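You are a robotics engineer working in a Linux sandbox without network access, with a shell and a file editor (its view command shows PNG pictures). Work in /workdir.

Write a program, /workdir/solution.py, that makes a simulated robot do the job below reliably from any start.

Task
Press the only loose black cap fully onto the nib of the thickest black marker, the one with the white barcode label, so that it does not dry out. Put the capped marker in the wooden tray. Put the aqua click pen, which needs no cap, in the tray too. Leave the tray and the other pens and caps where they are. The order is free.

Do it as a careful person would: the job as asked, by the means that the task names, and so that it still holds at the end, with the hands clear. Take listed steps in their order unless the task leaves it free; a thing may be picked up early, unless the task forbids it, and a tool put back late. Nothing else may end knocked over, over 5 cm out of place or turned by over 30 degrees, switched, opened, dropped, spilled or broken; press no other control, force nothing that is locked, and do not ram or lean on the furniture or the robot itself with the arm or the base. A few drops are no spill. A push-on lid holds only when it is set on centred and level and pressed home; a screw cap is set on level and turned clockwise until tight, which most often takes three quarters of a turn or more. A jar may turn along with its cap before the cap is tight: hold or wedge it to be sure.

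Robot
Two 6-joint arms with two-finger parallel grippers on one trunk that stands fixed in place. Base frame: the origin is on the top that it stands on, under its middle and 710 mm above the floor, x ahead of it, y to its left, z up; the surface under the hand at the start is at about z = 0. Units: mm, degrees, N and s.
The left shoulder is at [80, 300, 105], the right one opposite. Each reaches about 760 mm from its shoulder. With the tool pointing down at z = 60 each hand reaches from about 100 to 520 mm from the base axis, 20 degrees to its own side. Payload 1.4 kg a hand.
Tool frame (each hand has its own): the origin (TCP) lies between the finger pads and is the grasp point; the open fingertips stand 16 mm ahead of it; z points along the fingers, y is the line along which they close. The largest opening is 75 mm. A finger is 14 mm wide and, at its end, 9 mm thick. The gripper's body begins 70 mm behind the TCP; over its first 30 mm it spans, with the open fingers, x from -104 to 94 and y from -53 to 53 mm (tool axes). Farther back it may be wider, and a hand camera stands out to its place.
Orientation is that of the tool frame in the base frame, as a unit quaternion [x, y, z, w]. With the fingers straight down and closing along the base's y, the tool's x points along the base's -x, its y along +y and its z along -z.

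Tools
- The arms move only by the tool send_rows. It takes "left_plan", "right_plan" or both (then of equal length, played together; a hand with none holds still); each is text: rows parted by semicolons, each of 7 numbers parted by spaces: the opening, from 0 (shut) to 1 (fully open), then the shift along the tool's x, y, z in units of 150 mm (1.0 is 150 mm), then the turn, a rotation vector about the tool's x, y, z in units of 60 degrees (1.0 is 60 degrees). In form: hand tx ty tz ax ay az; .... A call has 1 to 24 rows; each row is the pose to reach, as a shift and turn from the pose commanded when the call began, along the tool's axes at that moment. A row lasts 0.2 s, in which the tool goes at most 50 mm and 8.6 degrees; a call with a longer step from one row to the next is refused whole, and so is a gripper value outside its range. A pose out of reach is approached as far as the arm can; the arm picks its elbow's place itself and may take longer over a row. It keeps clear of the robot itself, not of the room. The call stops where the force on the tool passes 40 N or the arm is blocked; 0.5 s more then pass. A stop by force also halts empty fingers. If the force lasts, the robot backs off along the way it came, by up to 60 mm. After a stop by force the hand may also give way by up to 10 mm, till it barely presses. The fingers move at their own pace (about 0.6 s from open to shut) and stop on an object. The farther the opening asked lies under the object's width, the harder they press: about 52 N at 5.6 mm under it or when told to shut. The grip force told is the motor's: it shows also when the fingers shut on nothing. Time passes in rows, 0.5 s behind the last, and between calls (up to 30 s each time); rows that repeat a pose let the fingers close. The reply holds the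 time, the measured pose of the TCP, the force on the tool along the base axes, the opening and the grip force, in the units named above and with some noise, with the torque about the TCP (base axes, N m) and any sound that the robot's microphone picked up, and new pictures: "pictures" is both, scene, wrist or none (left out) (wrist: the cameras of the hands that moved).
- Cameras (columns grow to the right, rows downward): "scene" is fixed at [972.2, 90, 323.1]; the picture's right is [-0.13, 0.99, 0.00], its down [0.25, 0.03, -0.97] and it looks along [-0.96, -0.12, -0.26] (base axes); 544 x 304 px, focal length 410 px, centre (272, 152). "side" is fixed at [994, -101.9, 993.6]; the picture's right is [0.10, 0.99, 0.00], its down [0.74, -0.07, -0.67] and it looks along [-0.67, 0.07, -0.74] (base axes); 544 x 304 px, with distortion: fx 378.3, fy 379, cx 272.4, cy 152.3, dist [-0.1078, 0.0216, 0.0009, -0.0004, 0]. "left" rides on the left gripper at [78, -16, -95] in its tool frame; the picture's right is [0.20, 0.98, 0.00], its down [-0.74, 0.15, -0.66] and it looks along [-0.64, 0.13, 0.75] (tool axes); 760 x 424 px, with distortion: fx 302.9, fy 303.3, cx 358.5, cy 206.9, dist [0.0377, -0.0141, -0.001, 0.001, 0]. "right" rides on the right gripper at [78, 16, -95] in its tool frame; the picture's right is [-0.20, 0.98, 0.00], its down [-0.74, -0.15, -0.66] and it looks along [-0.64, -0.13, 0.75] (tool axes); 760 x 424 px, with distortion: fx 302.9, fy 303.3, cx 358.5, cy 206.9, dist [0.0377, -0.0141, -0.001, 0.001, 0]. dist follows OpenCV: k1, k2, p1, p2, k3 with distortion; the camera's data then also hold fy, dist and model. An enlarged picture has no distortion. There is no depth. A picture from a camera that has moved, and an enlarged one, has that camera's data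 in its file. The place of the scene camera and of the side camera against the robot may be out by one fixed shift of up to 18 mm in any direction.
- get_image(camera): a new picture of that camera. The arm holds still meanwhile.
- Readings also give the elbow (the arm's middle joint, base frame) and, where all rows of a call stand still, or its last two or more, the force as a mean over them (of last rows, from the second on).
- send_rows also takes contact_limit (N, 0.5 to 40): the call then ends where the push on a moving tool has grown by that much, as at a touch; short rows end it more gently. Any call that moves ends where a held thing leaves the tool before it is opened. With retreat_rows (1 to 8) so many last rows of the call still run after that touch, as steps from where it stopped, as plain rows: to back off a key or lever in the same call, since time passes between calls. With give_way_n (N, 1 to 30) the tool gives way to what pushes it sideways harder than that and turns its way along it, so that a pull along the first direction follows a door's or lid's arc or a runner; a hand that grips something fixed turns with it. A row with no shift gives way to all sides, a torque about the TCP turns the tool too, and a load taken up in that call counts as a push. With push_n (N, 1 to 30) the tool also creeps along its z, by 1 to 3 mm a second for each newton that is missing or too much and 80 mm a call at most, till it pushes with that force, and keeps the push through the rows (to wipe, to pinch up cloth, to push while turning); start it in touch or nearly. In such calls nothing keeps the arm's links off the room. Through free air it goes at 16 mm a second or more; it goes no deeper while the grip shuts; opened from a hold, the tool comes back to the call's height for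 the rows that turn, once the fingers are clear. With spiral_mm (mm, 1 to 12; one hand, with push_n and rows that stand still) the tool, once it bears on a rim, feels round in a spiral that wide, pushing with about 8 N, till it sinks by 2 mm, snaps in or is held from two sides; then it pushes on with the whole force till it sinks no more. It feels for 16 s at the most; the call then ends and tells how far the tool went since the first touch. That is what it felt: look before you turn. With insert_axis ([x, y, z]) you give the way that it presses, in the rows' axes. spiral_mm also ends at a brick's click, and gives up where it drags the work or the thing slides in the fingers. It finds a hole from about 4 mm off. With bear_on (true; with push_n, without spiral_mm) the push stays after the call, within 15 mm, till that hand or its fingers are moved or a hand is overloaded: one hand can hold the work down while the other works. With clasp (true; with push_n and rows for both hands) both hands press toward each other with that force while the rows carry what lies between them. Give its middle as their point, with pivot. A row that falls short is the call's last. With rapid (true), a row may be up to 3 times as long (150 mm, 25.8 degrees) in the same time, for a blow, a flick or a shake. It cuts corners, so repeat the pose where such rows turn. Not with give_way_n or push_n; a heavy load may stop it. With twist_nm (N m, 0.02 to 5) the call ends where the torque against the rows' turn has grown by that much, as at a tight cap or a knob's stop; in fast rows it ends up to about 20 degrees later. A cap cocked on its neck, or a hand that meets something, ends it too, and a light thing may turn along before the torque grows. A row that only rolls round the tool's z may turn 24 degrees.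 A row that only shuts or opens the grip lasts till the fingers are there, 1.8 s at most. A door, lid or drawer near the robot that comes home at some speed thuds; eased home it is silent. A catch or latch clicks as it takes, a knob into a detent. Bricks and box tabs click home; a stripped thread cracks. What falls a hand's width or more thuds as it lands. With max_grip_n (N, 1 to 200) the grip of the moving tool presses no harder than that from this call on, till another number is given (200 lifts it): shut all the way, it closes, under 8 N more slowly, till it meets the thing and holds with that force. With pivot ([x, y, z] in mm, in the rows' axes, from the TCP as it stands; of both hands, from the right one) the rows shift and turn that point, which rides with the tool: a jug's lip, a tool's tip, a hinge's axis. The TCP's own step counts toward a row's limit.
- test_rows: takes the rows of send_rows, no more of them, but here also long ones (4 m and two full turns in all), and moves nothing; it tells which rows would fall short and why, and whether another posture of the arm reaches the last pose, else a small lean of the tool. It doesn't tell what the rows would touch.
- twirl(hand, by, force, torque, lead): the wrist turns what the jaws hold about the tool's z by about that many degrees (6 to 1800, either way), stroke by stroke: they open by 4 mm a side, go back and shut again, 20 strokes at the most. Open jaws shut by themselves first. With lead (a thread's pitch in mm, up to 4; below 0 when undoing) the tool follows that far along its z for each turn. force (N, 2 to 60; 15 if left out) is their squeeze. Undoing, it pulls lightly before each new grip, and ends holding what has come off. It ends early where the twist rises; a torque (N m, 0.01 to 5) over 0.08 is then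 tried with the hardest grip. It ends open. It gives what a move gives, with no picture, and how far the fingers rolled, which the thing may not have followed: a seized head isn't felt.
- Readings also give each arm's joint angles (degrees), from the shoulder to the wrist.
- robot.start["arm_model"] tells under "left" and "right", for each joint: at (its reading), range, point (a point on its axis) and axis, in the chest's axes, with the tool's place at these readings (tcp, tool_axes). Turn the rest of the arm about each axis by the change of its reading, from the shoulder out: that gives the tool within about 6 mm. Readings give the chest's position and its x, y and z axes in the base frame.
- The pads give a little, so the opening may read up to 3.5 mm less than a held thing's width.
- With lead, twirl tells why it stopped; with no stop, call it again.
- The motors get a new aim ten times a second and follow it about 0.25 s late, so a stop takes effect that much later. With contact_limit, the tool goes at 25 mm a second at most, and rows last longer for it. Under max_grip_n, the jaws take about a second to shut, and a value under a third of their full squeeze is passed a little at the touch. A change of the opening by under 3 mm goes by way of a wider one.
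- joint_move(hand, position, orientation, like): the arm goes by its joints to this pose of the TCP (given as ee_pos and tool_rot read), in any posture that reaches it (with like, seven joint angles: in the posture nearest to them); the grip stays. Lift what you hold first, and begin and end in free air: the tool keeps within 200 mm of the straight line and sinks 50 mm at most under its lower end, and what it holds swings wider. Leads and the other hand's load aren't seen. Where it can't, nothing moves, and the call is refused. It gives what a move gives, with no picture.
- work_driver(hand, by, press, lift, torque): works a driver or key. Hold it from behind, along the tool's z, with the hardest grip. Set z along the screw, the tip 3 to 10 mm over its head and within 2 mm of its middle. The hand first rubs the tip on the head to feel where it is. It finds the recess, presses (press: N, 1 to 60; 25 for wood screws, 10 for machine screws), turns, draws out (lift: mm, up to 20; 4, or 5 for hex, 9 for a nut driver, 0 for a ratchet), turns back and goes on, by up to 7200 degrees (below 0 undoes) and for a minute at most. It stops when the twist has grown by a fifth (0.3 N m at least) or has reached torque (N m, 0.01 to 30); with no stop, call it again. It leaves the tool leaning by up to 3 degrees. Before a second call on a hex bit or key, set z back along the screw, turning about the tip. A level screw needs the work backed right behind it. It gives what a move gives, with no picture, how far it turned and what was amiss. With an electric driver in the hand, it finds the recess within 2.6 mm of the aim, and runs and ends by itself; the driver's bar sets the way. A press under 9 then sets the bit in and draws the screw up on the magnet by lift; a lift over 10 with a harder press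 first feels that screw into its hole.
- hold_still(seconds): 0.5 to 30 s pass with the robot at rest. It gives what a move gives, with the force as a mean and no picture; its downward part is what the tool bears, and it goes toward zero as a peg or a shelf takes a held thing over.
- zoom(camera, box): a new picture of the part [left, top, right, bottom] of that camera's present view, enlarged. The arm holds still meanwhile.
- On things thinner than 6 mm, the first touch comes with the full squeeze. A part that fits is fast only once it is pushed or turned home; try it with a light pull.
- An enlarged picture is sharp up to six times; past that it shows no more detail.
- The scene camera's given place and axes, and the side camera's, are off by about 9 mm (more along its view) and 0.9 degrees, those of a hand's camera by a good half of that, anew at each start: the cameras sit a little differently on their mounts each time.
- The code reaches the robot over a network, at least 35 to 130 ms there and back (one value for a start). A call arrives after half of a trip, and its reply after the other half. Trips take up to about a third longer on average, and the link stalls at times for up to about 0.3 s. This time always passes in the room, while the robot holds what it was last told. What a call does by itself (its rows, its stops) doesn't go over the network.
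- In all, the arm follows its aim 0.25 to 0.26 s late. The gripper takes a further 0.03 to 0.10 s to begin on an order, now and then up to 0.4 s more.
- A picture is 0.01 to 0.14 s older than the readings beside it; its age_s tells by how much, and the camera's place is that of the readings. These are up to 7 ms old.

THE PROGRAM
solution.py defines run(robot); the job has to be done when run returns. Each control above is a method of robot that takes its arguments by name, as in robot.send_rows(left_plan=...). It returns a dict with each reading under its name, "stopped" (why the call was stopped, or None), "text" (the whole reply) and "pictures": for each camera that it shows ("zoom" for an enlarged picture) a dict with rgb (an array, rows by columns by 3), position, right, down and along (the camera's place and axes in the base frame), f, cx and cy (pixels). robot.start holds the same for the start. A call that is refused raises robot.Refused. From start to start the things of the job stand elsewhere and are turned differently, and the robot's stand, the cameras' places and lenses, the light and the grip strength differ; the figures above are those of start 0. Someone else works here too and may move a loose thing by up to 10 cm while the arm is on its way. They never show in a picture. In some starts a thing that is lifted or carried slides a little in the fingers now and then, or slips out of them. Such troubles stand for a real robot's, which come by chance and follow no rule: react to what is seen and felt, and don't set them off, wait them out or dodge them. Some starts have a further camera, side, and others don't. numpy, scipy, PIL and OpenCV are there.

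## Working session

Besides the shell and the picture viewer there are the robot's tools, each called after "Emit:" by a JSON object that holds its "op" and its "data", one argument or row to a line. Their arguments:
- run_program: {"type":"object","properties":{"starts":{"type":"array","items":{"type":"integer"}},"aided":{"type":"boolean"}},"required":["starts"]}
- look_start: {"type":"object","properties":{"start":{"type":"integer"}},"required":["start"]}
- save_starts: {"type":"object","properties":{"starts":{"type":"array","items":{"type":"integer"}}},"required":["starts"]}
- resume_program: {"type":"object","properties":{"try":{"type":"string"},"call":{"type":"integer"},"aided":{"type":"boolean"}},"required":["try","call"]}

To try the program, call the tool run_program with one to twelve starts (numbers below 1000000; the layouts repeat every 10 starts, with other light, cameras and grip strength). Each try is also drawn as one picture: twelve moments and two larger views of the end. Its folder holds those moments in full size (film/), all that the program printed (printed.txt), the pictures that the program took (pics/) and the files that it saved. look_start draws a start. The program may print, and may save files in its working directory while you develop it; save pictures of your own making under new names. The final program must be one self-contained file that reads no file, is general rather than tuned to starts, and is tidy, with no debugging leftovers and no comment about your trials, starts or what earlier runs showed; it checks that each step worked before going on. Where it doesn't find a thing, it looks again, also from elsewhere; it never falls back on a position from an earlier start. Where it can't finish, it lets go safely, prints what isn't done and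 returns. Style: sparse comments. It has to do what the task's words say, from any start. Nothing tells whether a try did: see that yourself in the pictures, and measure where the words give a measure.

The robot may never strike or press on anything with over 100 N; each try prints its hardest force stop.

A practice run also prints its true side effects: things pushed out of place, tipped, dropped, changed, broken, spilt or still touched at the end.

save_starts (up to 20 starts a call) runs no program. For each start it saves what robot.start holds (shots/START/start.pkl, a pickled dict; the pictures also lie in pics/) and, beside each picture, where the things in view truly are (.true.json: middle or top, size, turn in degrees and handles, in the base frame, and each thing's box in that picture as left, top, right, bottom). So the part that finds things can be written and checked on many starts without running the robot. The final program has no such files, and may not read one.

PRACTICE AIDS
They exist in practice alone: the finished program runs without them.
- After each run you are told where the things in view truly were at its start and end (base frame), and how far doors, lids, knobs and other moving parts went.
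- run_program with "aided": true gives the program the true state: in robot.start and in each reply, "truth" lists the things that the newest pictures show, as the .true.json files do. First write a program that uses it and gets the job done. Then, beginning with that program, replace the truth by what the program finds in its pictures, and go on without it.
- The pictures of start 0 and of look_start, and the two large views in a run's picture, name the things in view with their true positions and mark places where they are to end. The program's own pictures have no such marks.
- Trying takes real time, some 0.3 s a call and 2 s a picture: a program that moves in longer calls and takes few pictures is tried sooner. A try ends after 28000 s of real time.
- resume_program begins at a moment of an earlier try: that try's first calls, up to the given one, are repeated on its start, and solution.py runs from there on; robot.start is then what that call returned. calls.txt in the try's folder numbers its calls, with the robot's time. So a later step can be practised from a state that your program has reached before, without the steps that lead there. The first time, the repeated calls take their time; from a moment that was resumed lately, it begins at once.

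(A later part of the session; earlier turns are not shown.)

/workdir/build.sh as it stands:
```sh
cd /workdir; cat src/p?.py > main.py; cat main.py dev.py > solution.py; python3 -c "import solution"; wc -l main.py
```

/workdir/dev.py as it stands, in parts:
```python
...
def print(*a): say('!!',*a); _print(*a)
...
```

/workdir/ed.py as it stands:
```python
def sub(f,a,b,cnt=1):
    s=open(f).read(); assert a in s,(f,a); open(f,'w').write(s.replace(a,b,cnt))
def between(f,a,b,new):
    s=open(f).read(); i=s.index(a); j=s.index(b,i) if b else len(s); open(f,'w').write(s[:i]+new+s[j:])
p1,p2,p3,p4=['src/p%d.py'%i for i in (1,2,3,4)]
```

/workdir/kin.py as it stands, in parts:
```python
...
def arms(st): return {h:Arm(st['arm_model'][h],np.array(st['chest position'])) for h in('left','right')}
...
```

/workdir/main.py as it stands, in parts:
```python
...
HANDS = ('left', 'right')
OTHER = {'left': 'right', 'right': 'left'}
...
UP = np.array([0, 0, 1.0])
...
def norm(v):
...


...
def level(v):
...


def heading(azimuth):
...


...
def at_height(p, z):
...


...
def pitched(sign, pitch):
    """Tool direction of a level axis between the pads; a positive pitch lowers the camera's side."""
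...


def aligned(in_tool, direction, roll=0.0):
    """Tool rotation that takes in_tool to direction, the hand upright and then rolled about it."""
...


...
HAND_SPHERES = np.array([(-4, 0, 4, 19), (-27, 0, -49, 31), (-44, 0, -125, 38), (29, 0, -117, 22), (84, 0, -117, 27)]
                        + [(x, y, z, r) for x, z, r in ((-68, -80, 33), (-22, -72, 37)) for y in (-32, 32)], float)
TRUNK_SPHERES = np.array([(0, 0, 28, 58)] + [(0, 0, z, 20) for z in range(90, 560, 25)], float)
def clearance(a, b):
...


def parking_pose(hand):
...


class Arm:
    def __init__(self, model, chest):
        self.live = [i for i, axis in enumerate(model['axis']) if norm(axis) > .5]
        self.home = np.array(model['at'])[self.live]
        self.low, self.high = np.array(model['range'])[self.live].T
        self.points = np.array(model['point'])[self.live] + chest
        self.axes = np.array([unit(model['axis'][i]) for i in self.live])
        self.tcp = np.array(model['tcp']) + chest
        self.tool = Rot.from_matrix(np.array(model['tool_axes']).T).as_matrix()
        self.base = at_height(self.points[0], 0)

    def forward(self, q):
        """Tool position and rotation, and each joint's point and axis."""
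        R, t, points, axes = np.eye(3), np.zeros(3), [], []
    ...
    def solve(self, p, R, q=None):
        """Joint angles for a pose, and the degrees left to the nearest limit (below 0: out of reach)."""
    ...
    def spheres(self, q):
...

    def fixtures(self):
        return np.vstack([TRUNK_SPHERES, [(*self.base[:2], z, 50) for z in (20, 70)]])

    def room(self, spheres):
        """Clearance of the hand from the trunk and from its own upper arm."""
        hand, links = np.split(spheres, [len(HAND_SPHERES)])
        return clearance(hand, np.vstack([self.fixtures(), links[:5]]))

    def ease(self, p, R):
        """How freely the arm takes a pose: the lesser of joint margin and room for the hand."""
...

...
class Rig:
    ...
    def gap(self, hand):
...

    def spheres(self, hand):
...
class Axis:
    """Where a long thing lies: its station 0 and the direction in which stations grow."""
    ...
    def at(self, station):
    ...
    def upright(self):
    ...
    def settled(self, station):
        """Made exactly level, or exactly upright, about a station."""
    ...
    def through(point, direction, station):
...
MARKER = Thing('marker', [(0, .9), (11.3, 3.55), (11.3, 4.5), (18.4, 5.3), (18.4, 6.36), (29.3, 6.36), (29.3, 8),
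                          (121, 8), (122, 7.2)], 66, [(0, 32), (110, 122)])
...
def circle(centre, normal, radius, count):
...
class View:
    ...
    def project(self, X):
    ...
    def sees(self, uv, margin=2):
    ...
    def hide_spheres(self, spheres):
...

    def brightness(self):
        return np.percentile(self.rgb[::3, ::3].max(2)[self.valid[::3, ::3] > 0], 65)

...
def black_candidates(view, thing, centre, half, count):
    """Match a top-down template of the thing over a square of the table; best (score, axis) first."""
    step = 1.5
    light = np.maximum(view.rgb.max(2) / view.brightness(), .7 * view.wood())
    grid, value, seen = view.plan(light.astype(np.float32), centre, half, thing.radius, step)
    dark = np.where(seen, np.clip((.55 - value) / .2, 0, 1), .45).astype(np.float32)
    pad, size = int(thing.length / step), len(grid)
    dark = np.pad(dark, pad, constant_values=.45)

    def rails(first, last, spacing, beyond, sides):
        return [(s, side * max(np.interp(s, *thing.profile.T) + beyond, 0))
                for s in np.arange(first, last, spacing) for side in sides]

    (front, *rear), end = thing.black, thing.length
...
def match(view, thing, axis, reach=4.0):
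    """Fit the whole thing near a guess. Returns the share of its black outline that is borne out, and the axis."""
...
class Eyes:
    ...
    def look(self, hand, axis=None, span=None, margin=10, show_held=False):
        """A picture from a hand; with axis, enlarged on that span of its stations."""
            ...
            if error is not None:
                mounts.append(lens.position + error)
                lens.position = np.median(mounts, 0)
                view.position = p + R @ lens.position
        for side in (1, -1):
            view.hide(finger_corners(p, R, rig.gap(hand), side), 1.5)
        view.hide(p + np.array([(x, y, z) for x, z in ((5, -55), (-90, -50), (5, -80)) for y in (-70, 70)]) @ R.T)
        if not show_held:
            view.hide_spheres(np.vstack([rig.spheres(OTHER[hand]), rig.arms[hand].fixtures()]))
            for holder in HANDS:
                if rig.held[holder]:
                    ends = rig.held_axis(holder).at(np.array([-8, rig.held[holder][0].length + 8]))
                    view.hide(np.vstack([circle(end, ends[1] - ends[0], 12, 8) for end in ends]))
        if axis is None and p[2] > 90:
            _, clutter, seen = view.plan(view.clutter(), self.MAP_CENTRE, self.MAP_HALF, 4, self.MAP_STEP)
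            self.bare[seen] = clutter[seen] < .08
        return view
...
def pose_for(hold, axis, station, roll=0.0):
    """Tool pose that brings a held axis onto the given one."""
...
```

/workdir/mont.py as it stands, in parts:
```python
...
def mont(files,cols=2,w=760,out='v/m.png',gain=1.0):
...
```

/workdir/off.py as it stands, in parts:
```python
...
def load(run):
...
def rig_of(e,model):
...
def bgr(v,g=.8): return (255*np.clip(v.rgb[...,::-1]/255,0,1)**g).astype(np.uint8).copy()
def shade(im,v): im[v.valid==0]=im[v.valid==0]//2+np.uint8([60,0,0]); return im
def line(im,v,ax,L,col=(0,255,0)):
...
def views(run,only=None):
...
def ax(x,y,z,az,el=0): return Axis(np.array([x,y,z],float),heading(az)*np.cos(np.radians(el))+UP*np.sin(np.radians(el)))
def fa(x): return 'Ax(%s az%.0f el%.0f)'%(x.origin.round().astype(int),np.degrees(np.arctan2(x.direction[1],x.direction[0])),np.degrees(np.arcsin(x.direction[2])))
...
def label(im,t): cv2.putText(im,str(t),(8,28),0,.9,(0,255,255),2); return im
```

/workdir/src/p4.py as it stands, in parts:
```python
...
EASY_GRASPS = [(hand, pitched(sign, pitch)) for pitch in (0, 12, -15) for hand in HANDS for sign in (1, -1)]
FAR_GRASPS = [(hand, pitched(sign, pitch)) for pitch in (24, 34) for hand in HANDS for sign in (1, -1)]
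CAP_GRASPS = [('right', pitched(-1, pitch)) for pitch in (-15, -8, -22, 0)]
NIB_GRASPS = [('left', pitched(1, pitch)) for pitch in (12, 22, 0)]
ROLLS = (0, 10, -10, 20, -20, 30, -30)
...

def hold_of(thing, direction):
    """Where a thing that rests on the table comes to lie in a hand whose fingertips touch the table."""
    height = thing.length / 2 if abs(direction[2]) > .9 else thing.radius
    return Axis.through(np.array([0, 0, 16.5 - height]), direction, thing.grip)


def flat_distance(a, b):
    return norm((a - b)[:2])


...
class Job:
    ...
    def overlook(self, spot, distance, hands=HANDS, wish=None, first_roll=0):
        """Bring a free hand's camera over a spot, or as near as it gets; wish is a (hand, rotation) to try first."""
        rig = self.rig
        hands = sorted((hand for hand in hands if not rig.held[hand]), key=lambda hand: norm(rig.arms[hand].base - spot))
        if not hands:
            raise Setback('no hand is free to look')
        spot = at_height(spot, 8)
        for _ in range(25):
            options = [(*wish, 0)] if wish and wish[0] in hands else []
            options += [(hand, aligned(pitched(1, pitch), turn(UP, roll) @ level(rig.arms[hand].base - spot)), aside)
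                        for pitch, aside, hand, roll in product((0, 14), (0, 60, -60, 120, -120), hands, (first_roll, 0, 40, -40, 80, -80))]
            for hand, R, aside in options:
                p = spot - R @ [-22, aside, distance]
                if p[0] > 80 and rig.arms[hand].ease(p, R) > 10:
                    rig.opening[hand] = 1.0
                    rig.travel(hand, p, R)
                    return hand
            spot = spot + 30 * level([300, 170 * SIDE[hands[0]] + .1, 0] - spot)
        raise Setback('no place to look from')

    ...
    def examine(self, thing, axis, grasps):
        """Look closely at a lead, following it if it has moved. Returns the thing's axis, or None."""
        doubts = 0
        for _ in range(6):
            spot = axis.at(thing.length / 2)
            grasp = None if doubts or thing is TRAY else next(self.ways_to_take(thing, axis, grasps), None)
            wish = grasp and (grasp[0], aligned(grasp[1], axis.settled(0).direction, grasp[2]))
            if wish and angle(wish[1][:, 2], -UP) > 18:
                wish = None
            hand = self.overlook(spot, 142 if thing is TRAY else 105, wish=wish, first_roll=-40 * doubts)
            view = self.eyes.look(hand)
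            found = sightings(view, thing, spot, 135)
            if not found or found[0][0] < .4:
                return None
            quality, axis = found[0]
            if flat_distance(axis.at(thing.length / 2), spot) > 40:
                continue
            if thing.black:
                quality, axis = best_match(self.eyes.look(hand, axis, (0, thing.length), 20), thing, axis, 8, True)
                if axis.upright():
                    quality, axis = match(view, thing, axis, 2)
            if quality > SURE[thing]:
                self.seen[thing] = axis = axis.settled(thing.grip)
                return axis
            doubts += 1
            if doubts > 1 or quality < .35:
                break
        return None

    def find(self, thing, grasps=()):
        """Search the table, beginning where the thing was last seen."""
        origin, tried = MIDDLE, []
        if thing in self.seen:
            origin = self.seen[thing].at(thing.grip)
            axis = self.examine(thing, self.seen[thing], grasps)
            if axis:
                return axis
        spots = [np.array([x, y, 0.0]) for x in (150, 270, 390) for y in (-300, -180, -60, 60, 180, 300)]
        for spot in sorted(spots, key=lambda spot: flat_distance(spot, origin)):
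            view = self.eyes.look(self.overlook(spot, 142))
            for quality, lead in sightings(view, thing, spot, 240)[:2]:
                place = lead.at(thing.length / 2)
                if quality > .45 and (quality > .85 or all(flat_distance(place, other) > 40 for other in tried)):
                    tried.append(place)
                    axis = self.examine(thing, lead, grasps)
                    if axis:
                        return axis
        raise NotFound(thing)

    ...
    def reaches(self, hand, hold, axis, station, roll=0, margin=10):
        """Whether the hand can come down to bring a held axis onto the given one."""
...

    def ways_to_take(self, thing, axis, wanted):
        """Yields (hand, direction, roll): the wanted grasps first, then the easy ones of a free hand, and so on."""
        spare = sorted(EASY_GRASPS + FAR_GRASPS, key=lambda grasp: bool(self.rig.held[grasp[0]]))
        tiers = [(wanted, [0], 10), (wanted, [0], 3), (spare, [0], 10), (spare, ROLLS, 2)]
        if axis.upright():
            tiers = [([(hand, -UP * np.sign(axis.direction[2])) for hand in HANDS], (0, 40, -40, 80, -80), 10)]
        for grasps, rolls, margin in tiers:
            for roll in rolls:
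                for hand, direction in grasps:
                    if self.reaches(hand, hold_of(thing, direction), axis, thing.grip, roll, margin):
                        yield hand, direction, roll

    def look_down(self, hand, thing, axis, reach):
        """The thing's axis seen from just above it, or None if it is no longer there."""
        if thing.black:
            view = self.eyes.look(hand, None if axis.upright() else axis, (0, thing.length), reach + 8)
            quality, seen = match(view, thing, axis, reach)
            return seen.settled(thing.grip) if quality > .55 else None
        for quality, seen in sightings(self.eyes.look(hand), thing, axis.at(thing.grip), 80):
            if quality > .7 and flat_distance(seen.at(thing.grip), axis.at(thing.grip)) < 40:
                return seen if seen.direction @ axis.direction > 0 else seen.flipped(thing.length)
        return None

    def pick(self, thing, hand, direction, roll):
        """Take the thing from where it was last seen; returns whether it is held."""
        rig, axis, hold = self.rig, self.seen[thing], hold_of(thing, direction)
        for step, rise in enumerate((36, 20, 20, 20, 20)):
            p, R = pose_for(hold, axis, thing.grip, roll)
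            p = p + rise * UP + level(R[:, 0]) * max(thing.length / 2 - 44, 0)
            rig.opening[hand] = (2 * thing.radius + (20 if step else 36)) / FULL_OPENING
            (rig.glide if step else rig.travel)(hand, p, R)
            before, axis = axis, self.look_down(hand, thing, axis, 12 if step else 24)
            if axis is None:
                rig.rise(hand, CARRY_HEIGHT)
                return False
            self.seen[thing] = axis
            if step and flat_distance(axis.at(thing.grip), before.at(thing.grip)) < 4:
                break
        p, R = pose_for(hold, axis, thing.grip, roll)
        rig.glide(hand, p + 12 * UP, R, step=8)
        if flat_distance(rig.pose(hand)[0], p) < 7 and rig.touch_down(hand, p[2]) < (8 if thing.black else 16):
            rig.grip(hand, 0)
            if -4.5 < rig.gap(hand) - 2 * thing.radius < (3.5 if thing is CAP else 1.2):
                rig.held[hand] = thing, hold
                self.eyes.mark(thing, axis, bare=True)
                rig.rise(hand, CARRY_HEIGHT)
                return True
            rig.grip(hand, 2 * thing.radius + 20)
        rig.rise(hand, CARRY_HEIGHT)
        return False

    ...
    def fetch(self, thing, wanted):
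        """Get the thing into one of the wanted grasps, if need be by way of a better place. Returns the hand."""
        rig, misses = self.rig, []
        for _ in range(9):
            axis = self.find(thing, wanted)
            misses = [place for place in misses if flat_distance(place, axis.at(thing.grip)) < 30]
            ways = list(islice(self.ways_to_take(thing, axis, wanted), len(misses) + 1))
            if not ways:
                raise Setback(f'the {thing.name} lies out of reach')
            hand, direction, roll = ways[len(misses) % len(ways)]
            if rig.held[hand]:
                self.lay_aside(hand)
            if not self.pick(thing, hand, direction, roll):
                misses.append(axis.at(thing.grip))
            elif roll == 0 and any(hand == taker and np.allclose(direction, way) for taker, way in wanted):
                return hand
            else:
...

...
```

View /workdir/runs/016_start33/film.png

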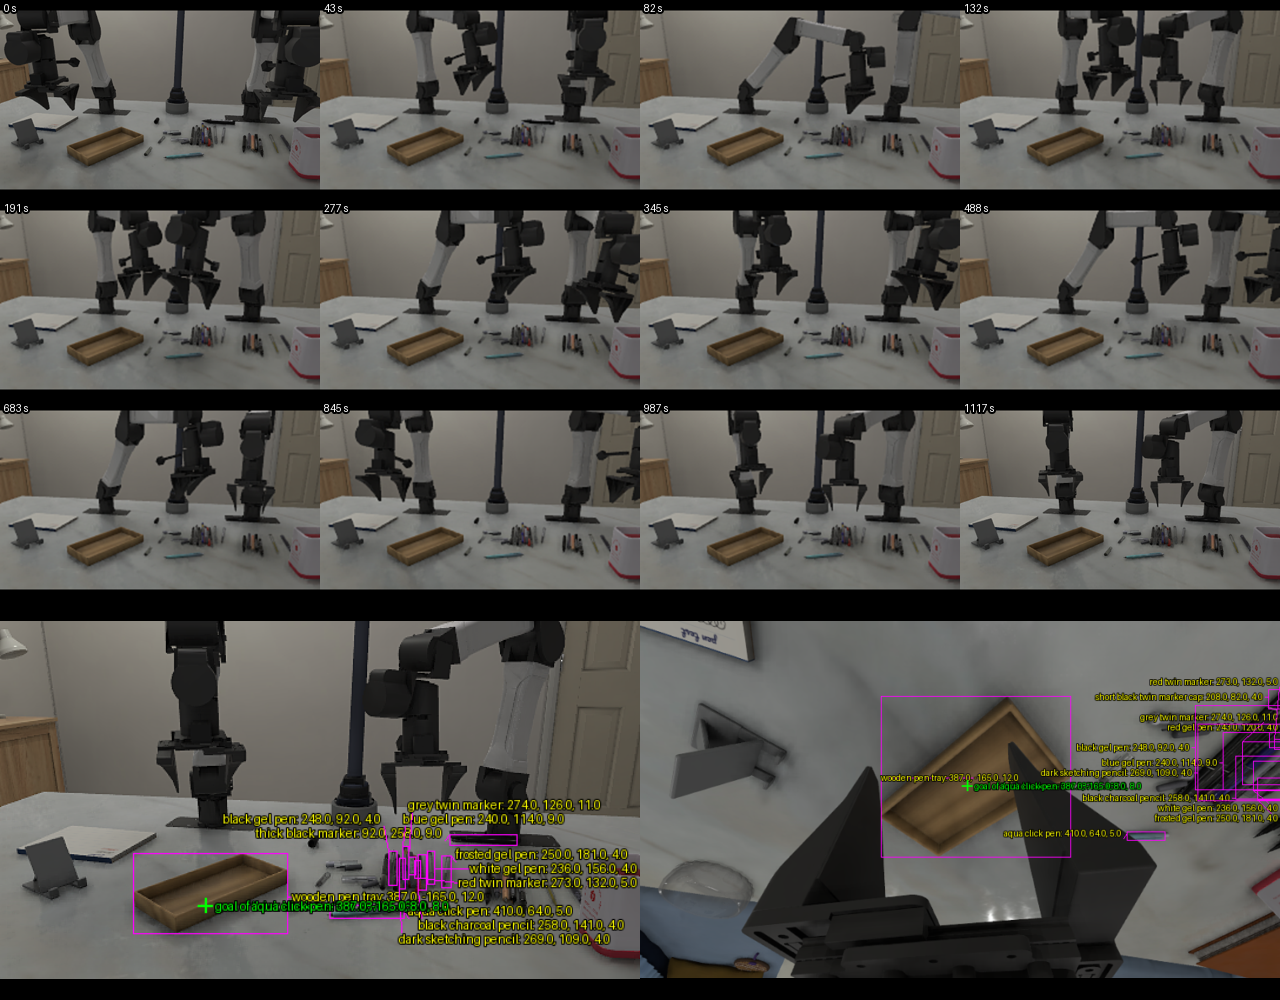

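```bash
cd /workdir && cat > t11.py <<'EOF'
from off import *
ims=[]
V=views('016_start33',only=list(range(1,42)))
c=np.array([92,258,8.])
for k in range(11,42):
    v=V[k-1]; uv=v.project(c+np.outer([-50,0,50],[0,1,0]))
    if v.e['box'] is None and (uv[:,0]>0).any() and ((uv>0)&(uv<[760,424])).all(1).sum()>=1:
        ims.append(label(shade(bgr(v),v),'%d %s'%(k,v.hand)))
print(len(ims)); mont(ims[:6],2,700)
EOF
python t11.py
```

```text
4
```

View /workdir/v/m.png

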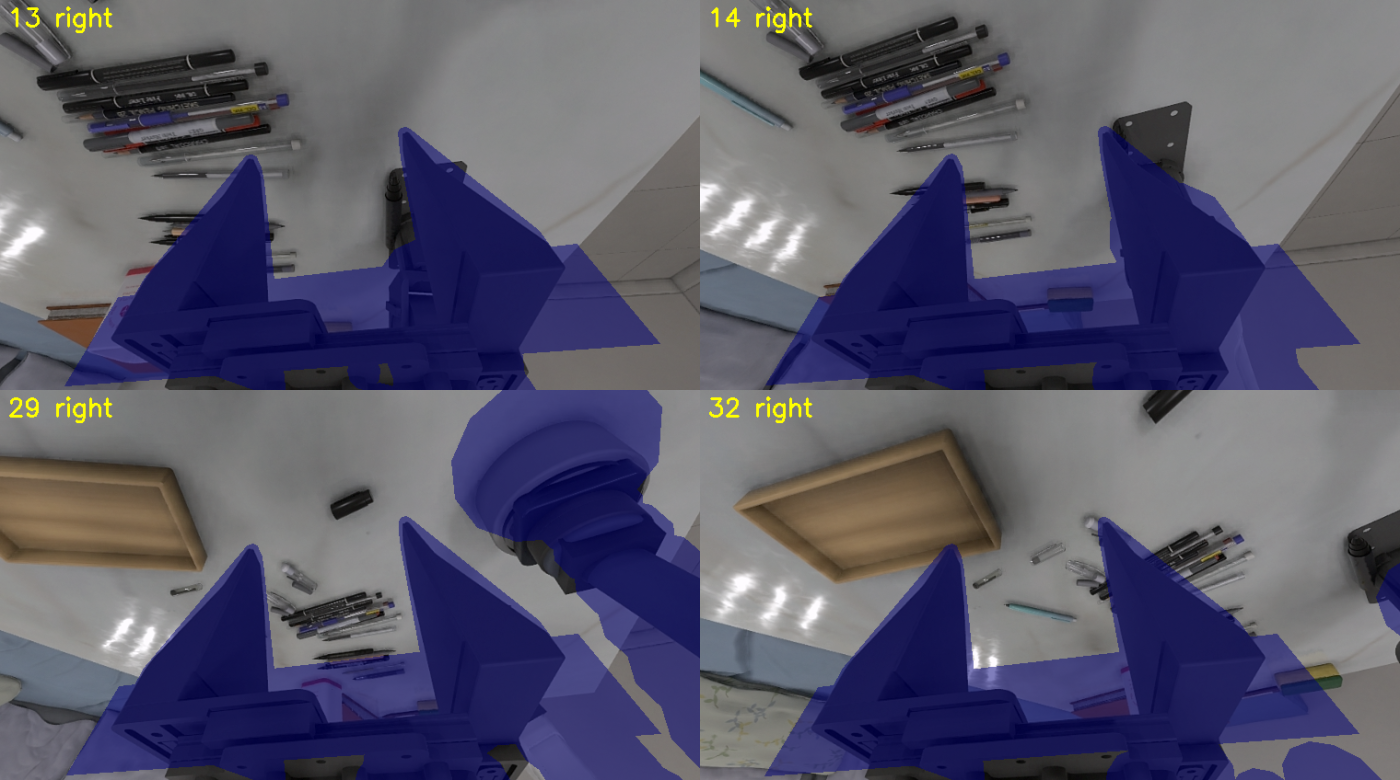

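```bash
cd /workdir && cat > t16.py <<'EOF'
from off import *
L,model=load('016_start33')
rig=rig_of(L[0],model); A=rig.arms
qL=A['left'].solve(*parking_pose('left'))[0]
print(A['left'].spheres(qL)[len(HAND_SPHERES):][:8].round())
for (x,y) in ((92,258),(100,280),(110,300)):
  a=Axis.through(np.array([x,y,8.]),heading(90),61); res=[]
  for hand in HANDS:
    for st,sign,pitch,yaw in product((66,36,24,105),(1,-1),(-15,0,12,24,34,45,55),(0,30,-30)):
        hold=Axis.through(np.array([0,0,8.5]),pitched(sign,pitch),st)
        p,R=pose_for(hold,Axis.through(a.at(st),heading(90+yaw),st),st)
        e=A[hand].ease(p,R)
        if e>0 and hand=='right':
            S=A[hand].spheres(A[hand].solve(p,R)[0])
            e=min(e,max(clearance(S,np.vstack([A['left'].spheres(qL+np.eye(6)[0]*sw),A['left'].fixtures()])) for sw in (0,40,80,-40)))
        if e>0: res.append((round(e),hand,st,sign,pitch,yaw))
  print(x,y,sorted(res,reverse=True)[:14])
EOF
python t16.py
```

```text
[[ 80. 298. 105.  51.]
 [ 81. 298. 149.  51.]
 [ 81. 298. 193.  51.]
 [ 82. 298. 237.  51.]
 [ 83. 298. 281.  51.]
 [ 83. 298. 325.  51.]
 [ 84. 298. 369.  51.]
 [ 84. 298. 369.  51.]]
92 258 [(18, 'right', 24, -1, 55, 30), (17, 'right', 24, -1, 45, 30), (14, 'right', 24, -1, 55, 0), (12, 'right', 24, -1, 45, 0), (7, 'right', 36, -1, 55, 30), (7, 'right', 36, -1, 55, 0), (6, 'right', 36, -1, 45, 30), (6, 'right', 36, -1, 45, 0), (2, 'right', 24, -1, 34, 0)]
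100 280 [(2, 'right', 24, -1, 55, 30), (2, 'right', 24, -1, 55, 0), (1, 'right', 24, -1, 45, 30), (0, 'right', 24, -1, 45, 0)]
110 300 []
```

```bash
cd /workdir && cat > e5.py <<'EOF'
from ed import *
# the other arm's foot and shoulder are in the way wherever that arm points
sub(p1,'''        self.base = at_height(self.points[0], 0)
''','''        self.base = at_height(self.points[0], 0)
        feet = [(self.base[0], side * self.base[1], z, 50) for side in (1, -1) for z in (20, 70)]
        self.fixtures = np.vstack([TRUNK_SPHERES, feet, [(self.base[0], -self.base[1], z, 51) for z in (110, 160)]])
''')
between(p1,"    def fixtures(self):","    def room(","")
sub(p1,"self.fixtures()","self.fixtures")
sub(p3,"view.hide_spheres(np.vstack([rig.spheres(OTHER[hand]), rig.arms[hand].fixtures()]))",
 "feet = [(*arm.base[:2], z, 26) for arm in rig.arms.values() for z in (35, 60, 85)]\n            view.hide_spheres(np.vstack([rig.spheres(OTHER[hand]), TRUNK_SPHERES, feet]))")
sub(p2,'''    def brightness(self):''','''    def covers(self, points, radius):
        """Whether the table around each point is in plain view."""
        around = points[:, None] + np.vstack([np.zeros(3), circle(0, UP, radius, 8)])
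        steep = np.linalg.norm((points - self.position)[:, :2], axis=1) < 1.3 * self.position[2]
        return steep & self.sees(self.project(around)).all(1)

    def brightness(self):''')
sub(p2,'''    dark = np.where(seen,''','''    # On and beside the arms' grey foot plates, only what is darker still counts.
    plate = (grid[..., 0] < 125) & (np.abs(grid[..., 1]) > 170)
    ground = cv2.morphologyEx(value, cv2.MORPH_CLOSE, np.ones((17, 17), np.uint8))
    value[plate] /= np.clip(1.3 * ground[plate], .3, 1)
    dark = np.where(seen,''')
sub(p4,"(0, 60, -60, 120, -120)","(0, 60, -60, 120, -120, 160, -160)")
between(p4,"        spots = [np.array([x, y, 0.0]) for x in (150, 270, 390)","            for quality, lead in",'''        unseen = np.array([(x, y, 8.0) for x in range(80, 561, 40) for y in range(-400, 401, 40)])
        reach = np.min([np.linalg.norm(unseen - arm.base, axis=1) for arm in self.rig.arms.values()], 0)
        unseen = np.array(sorted(unseen[(reach > 45) & (reach < 560)], key=lambda spot: flat_distance(spot, origin)))
        while len(unseen):
            spot = unseen[0]
            view = self.eyes.look(self.overlook(spot, 142))
            unseen = unseen[1:][~view.covers(unseen[1:], 25)]
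''')
between(p4,"def hold_of(","def flat_distance",'''def hold_of(thing, direction, station=None):
    """Where a thing that rests on the table comes to lie in a hand whose fingertips touch the table."""
    height = thing.length / 2 if abs(direction[2]) > .9 else thing.radius
    return Axis.through(np.array([0, 0, 16.5 - height]), direction, station or thing.grip)


''')
between(p4,"    def ways_to_take(","    def look_down(",'''    def ways_to_take(self, thing, axis, wanted):
        """Yields (hand, hold, roll): the wanted grasps first, then the easy ones of a free hand, and so on."""
        spare = sorted(EASY_GRASPS + FAR_GRASPS, key=lambda grasp: bool(self.rig.held[grasp[0]]))
        middle, ends = [thing.grip], [s for s in (36, thing.length - 30, 24, thing.length - 16) if 15 < s < thing.length - 15]
        tiers = [(wanted, middle, [0], 10), (wanted, middle, [0], 5), (spare, middle, [0], 10),
                 (spare + STEEP_GRASPS, ends, [0], 8), (spare, middle, ROLLS, 4), (spare + STEEP_GRASPS, ends, ROLLS[:3], 4)]
        if axis.upright():
            tiers = [([(hand, -UP * np.sign(axis.direction[2])) for hand in HANDS], middle, (0, 40, -40, 80, -80), 10)]
        for grasps, stations, rolls, margin in tiers:
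            for roll, (hand, direction), station in product(rolls, grasps, stations):
                hold = hold_of(thing, direction, station)
                if self.reaches(hand, hold, axis, thing.grip, roll, margin):
                    yield hand, hold, roll

''')
sub(p4,"CAP_GRASPS = [","STEEP_GRASPS = [(hand, pitched(sign, 41)) for hand in HANDS for sign in (1, -1)]\nCAP_GRASPS = [")
sub(p4,"aligned(grasp[1], axis.settled(0).direction","aligned(grasp[1].direction, axis.settled(0).direction")
sub(p4,"def pick(self, thing, hand, direction, roll):","def pick(self, thing, hand, hold, roll):")
sub(p4,"rig, axis, hold = self.rig, self.seen[thing], hold_of(thing, direction)\n","rig, axis = self.rig, self.seen[thing]\n        overhang = max(*hold.at(np.array([0, thing.length]))[:, 0] - 46, 0)\n")
sub(p4,"level(R[:, 0]) * max(thing.length / 2 - 44, 0)","overhang * level(R[:, 0])")
sub(p4,"hand, direction, roll = ways[","hand, hold, roll = ways[")
sub(p4,"self.pick(thing, hand, direction, roll)","self.pick(thing, hand, hold, roll)")
sub(p4,"any(hand == taker and np.allclose(direction, way) for taker, way in wanted)","any(hand == taker and np.allclose(hold.origin, hold_of(thing, way).origin) for taker, way in wanted)")
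sub(p4,"            if -4.5 < rig.gap(hand) - 2 * thing.radius <","            if -5 < rig.gap(hand) - 2 * thing.radius <")
EOF
python e5.py && sh build.sh; sed -n 40,46p runs/016_start33/calls.txt
```

```text
1497 main.py
40 74.4 s send_rows
41 77.2 s send_rows
42 78.6 s send_rows
43 78.7 s zoom
44 81.8 s send_rows
45 83.1 s send_rows
46 84.1 s send_rows
```

Emit:
{"op": "resume_program", "data": {
  "try": "runs/016_start33",
  "call": 44
}}

```text
start 33: the program crashed; ended at 1600 s after 562 calls; force stops 0; side effects: none; picture: runs/017_start33/film.png
truly, at the start (base frame, mm): thick black marker middle [130.0, 169.0, 8.0], turned -180.0 degrees; wooden pen tray middle [387.0, -165.0, 12.0], turned -32.0 degrees; aqua click pen middle [410.0, 64.0, 5.0], turned -160.0 degrees; pen holder middle [427.0, 376.0, 51.0], turned -83.0 degrees; black brush pen middle [323.0, 284.0, 5.0], turned -98.0 degrees; black double marker middle [317.0, 272.0, 5.0], turned -99.0 degrees; phone stand middle [402.0, -423.0, 37.0], turned -114.0 degrees; peach gel pen middle [296.0, 265.0, 5.0], turned -99.0 degrees; black sign pen middle [307.0, 239.0, 5.0], turned -99.0 degrees; grey twin-tip pen middle [287.0, 256.0, 4.0], turned -100.0 degrees; olive gel pen middle [283.0, 329.0, 4.0], turned -94.0 degrees; grey rollerball pen middle [284.0, 365.0, 5.0], turned -92.0 degrees; long double marker cap middle [252.0, 283.0, 6.0], turned 81.0 degrees; white gel pen cap middle [290.0, 156.0, 4.0], turned -90.0 degrees; pen button middle [391.0, 117.0, 4.0], slid to -0.0 (shut 0.0, open 5.0); long red twin marker cap middle [312.0, 134.0, 5.0], turned -88.0 degrees
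truly, at the end (base frame, mm): thick black marker middle [92.0, 258.0, 9.0], turned 0.0 degrees; wooden pen tray middle [387.0, -165.0, 12.0], turned -32.0 degrees; aqua click pen middle [410.0, 64.0, 5.0], turned -160.0 degrees; broad pen nib middle [226.0, 266.0, 4.0], turned to 0.0 degrees (shut 0.0, open 2.0); long double marker cap middle [252.0, 283.0, 6.0], turned 81.0 degrees; grey twin-tip pen middle [287.0, 256.0, 4.0], turned -100.0 degrees; peach gel pen middle [296.0, 265.0, 5.0], turned -99.0 degrees; black sign pen middle [307.0, 239.0, 5.0], turned -99.0 degrees; frosted gel pen middle [250.0, 181.0, 4.0], turned -97.0 degrees; black double marker middle [317.0, 272.0, 5.0], turned -99.0 degrees; olive gel pen middle [283.0, 329.0, 4.0], turned -94.0 degrees; black brush pen middle [323.0, 284.0, 5.0], turned -98.0 degrees; white gel pen middle [236.0, 156.0, 4.0], turned -90.0 degrees; frosted gel pen cap middle [319.0, -13.0, 4.0], turned -102.0 degrees; black charcoal pencil middle [258.0, 141.0, 4.0], turned -88.0 degrees; white gel pen cap middle [290.0, 156.0, 4.0], turned -90.0 degrees
truly, parts that move: pen button slides from 0 (shut) to 5 (open) mm: -0 at the start, -0 to -0 on the way, -0 at the end; broad pen nib turns from 0 (shut) to 2 (open) degrees: 0 at the start, 0 to 0 on the way, 0 at the end
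Setback: the marker is not found
Setback: the marker is not found
Setback: the marker is not found
Traceback (most recent call last):
  File "solution.py", line 1568, in run
    try: _run(robot)
         ~~~~^^^^^^^
  File "solution.py", line 1489, in run
    job.work(attempt)
    ~~~~~~~~^^^^^^^^^
  File "solution.py", line 1445, in work
    self.put_cap_on(attempt)
    ~~~~~~~~~~~~~~~^^^^^^^^^
  File "solution.py", line 1521, in g
    try: r=f(*a,**k)
           ~^^^^^^^^
  File "solution.py", line 1314, in put_cap_on
    self.fetch(thing, grasps)
    ~~~~~~~~~~^^^^^^^^^^^^^^^
  File "solution.py", line 1274, in fetch
    axis = self.find(thing, wanted)
  File "solution.py", line 1521, in g
    try: r=f(*a,**k)
           ~^^^^^^^^
  File "solution.py", line 1164, in find
    view = self.eyes.look(self.overlook(spot, 142))
                          ~~~~~~~~~~~~~^^^^^^^^^^^
  File "solution.py", line 1095, in overlook
    rig.travel(hand, p, R)
    ~~~~~~~~~~^^^^^^^^^^^^
  File "solution.py", line 266, in travel
    self.play({hand: path})
    ~~~~~~~~~^^^^^^^^^^^^^^
  File "solution.py", line 222, in play
    self.note(self.robot.send_rows(**plans, **options))
    ~~~~~~~~~^^^^^^^^^^^^^^^^^^^^^^^^^^^^^^^^^^^^^^^^^^
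  File "solution.py", line 1541, in note
    if NCALL[0]>560: raise RuntimeError('call budget of the trial')
                     ^^^^^^^^^^^^^^^^^^^^^^^^^^^^^^^^^^^^^^^^^^^^^^
RuntimeError: call budget of the trial
```

```bash
cd /workdir && grep -m1 'not found' runs/017*/trace.txt; grep -c TEXT runs/017*/trace.txt; cat > t11.py <<'EOF'
from off import *
ims=[]
V=views('017',only=list(range(1,60)))
c=np.array([92,258,8.])
for k in range(1,60):
    v=V[k-1]; uv=v.project(c+np.outer([-50,0,50],[0,1,0]))
    if v.e['box'] is None and ((uv>0)&(uv<[760,424])).all(1).sum()>=2 and np.linalg.norm((v.position-c)[:2])<260:
        im=shade(bgr(v,.6),v); line(im,v,ax(92,197,8,90),122)
        print(k,[('%.2f'%q,fa(a)) for q,a in black_candidates(v,MARKER,c,80,2)],'%.2f'%match(v,MARKER,ax(92,197,8,90),24)[0])
        ims.append(label(im,'%d %s'%(k,v.hand)))
print(len(ims)); mont(ims[:6],2,760)
EOF
python t11.py
```

```text
  536 c191 p66  !! Setback: the marker is not found
1
36 [('0.28', 'Ax([ 93 264   8] az-130 el0)'), ('0.23', 'Ax([ 55 242   8] az5 el0)')] 0.57
43 [('0.31', 'Ax([ 99 299   8] az-115 el0)'), ('0.31', 'Ax([ 66 245   8] az15 el0)')] 0.42
44 [('0.30', 'Ax([ 75 223   8] az60 el0)'), ('0.29', 'Ax([174 342   8] az-140 el0)')] 0.98
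49 [('0.24', 'Ax([204 311   8] az-165 el0)'), ('0.24', 'Ax([201 225   8] az160 el0)')] 0.50
55 [('0.23', 'Ax([149 342   8] az-125 el0)'), ('0.21', 'Ax([176 343   8] az-145 el0)')] 0.87
57 [('0.24', 'Ax([209 253   8] az170 el0)'), ('0.24', 'Ax([209 297   8] az-170 el0)')] 0.53
6
```

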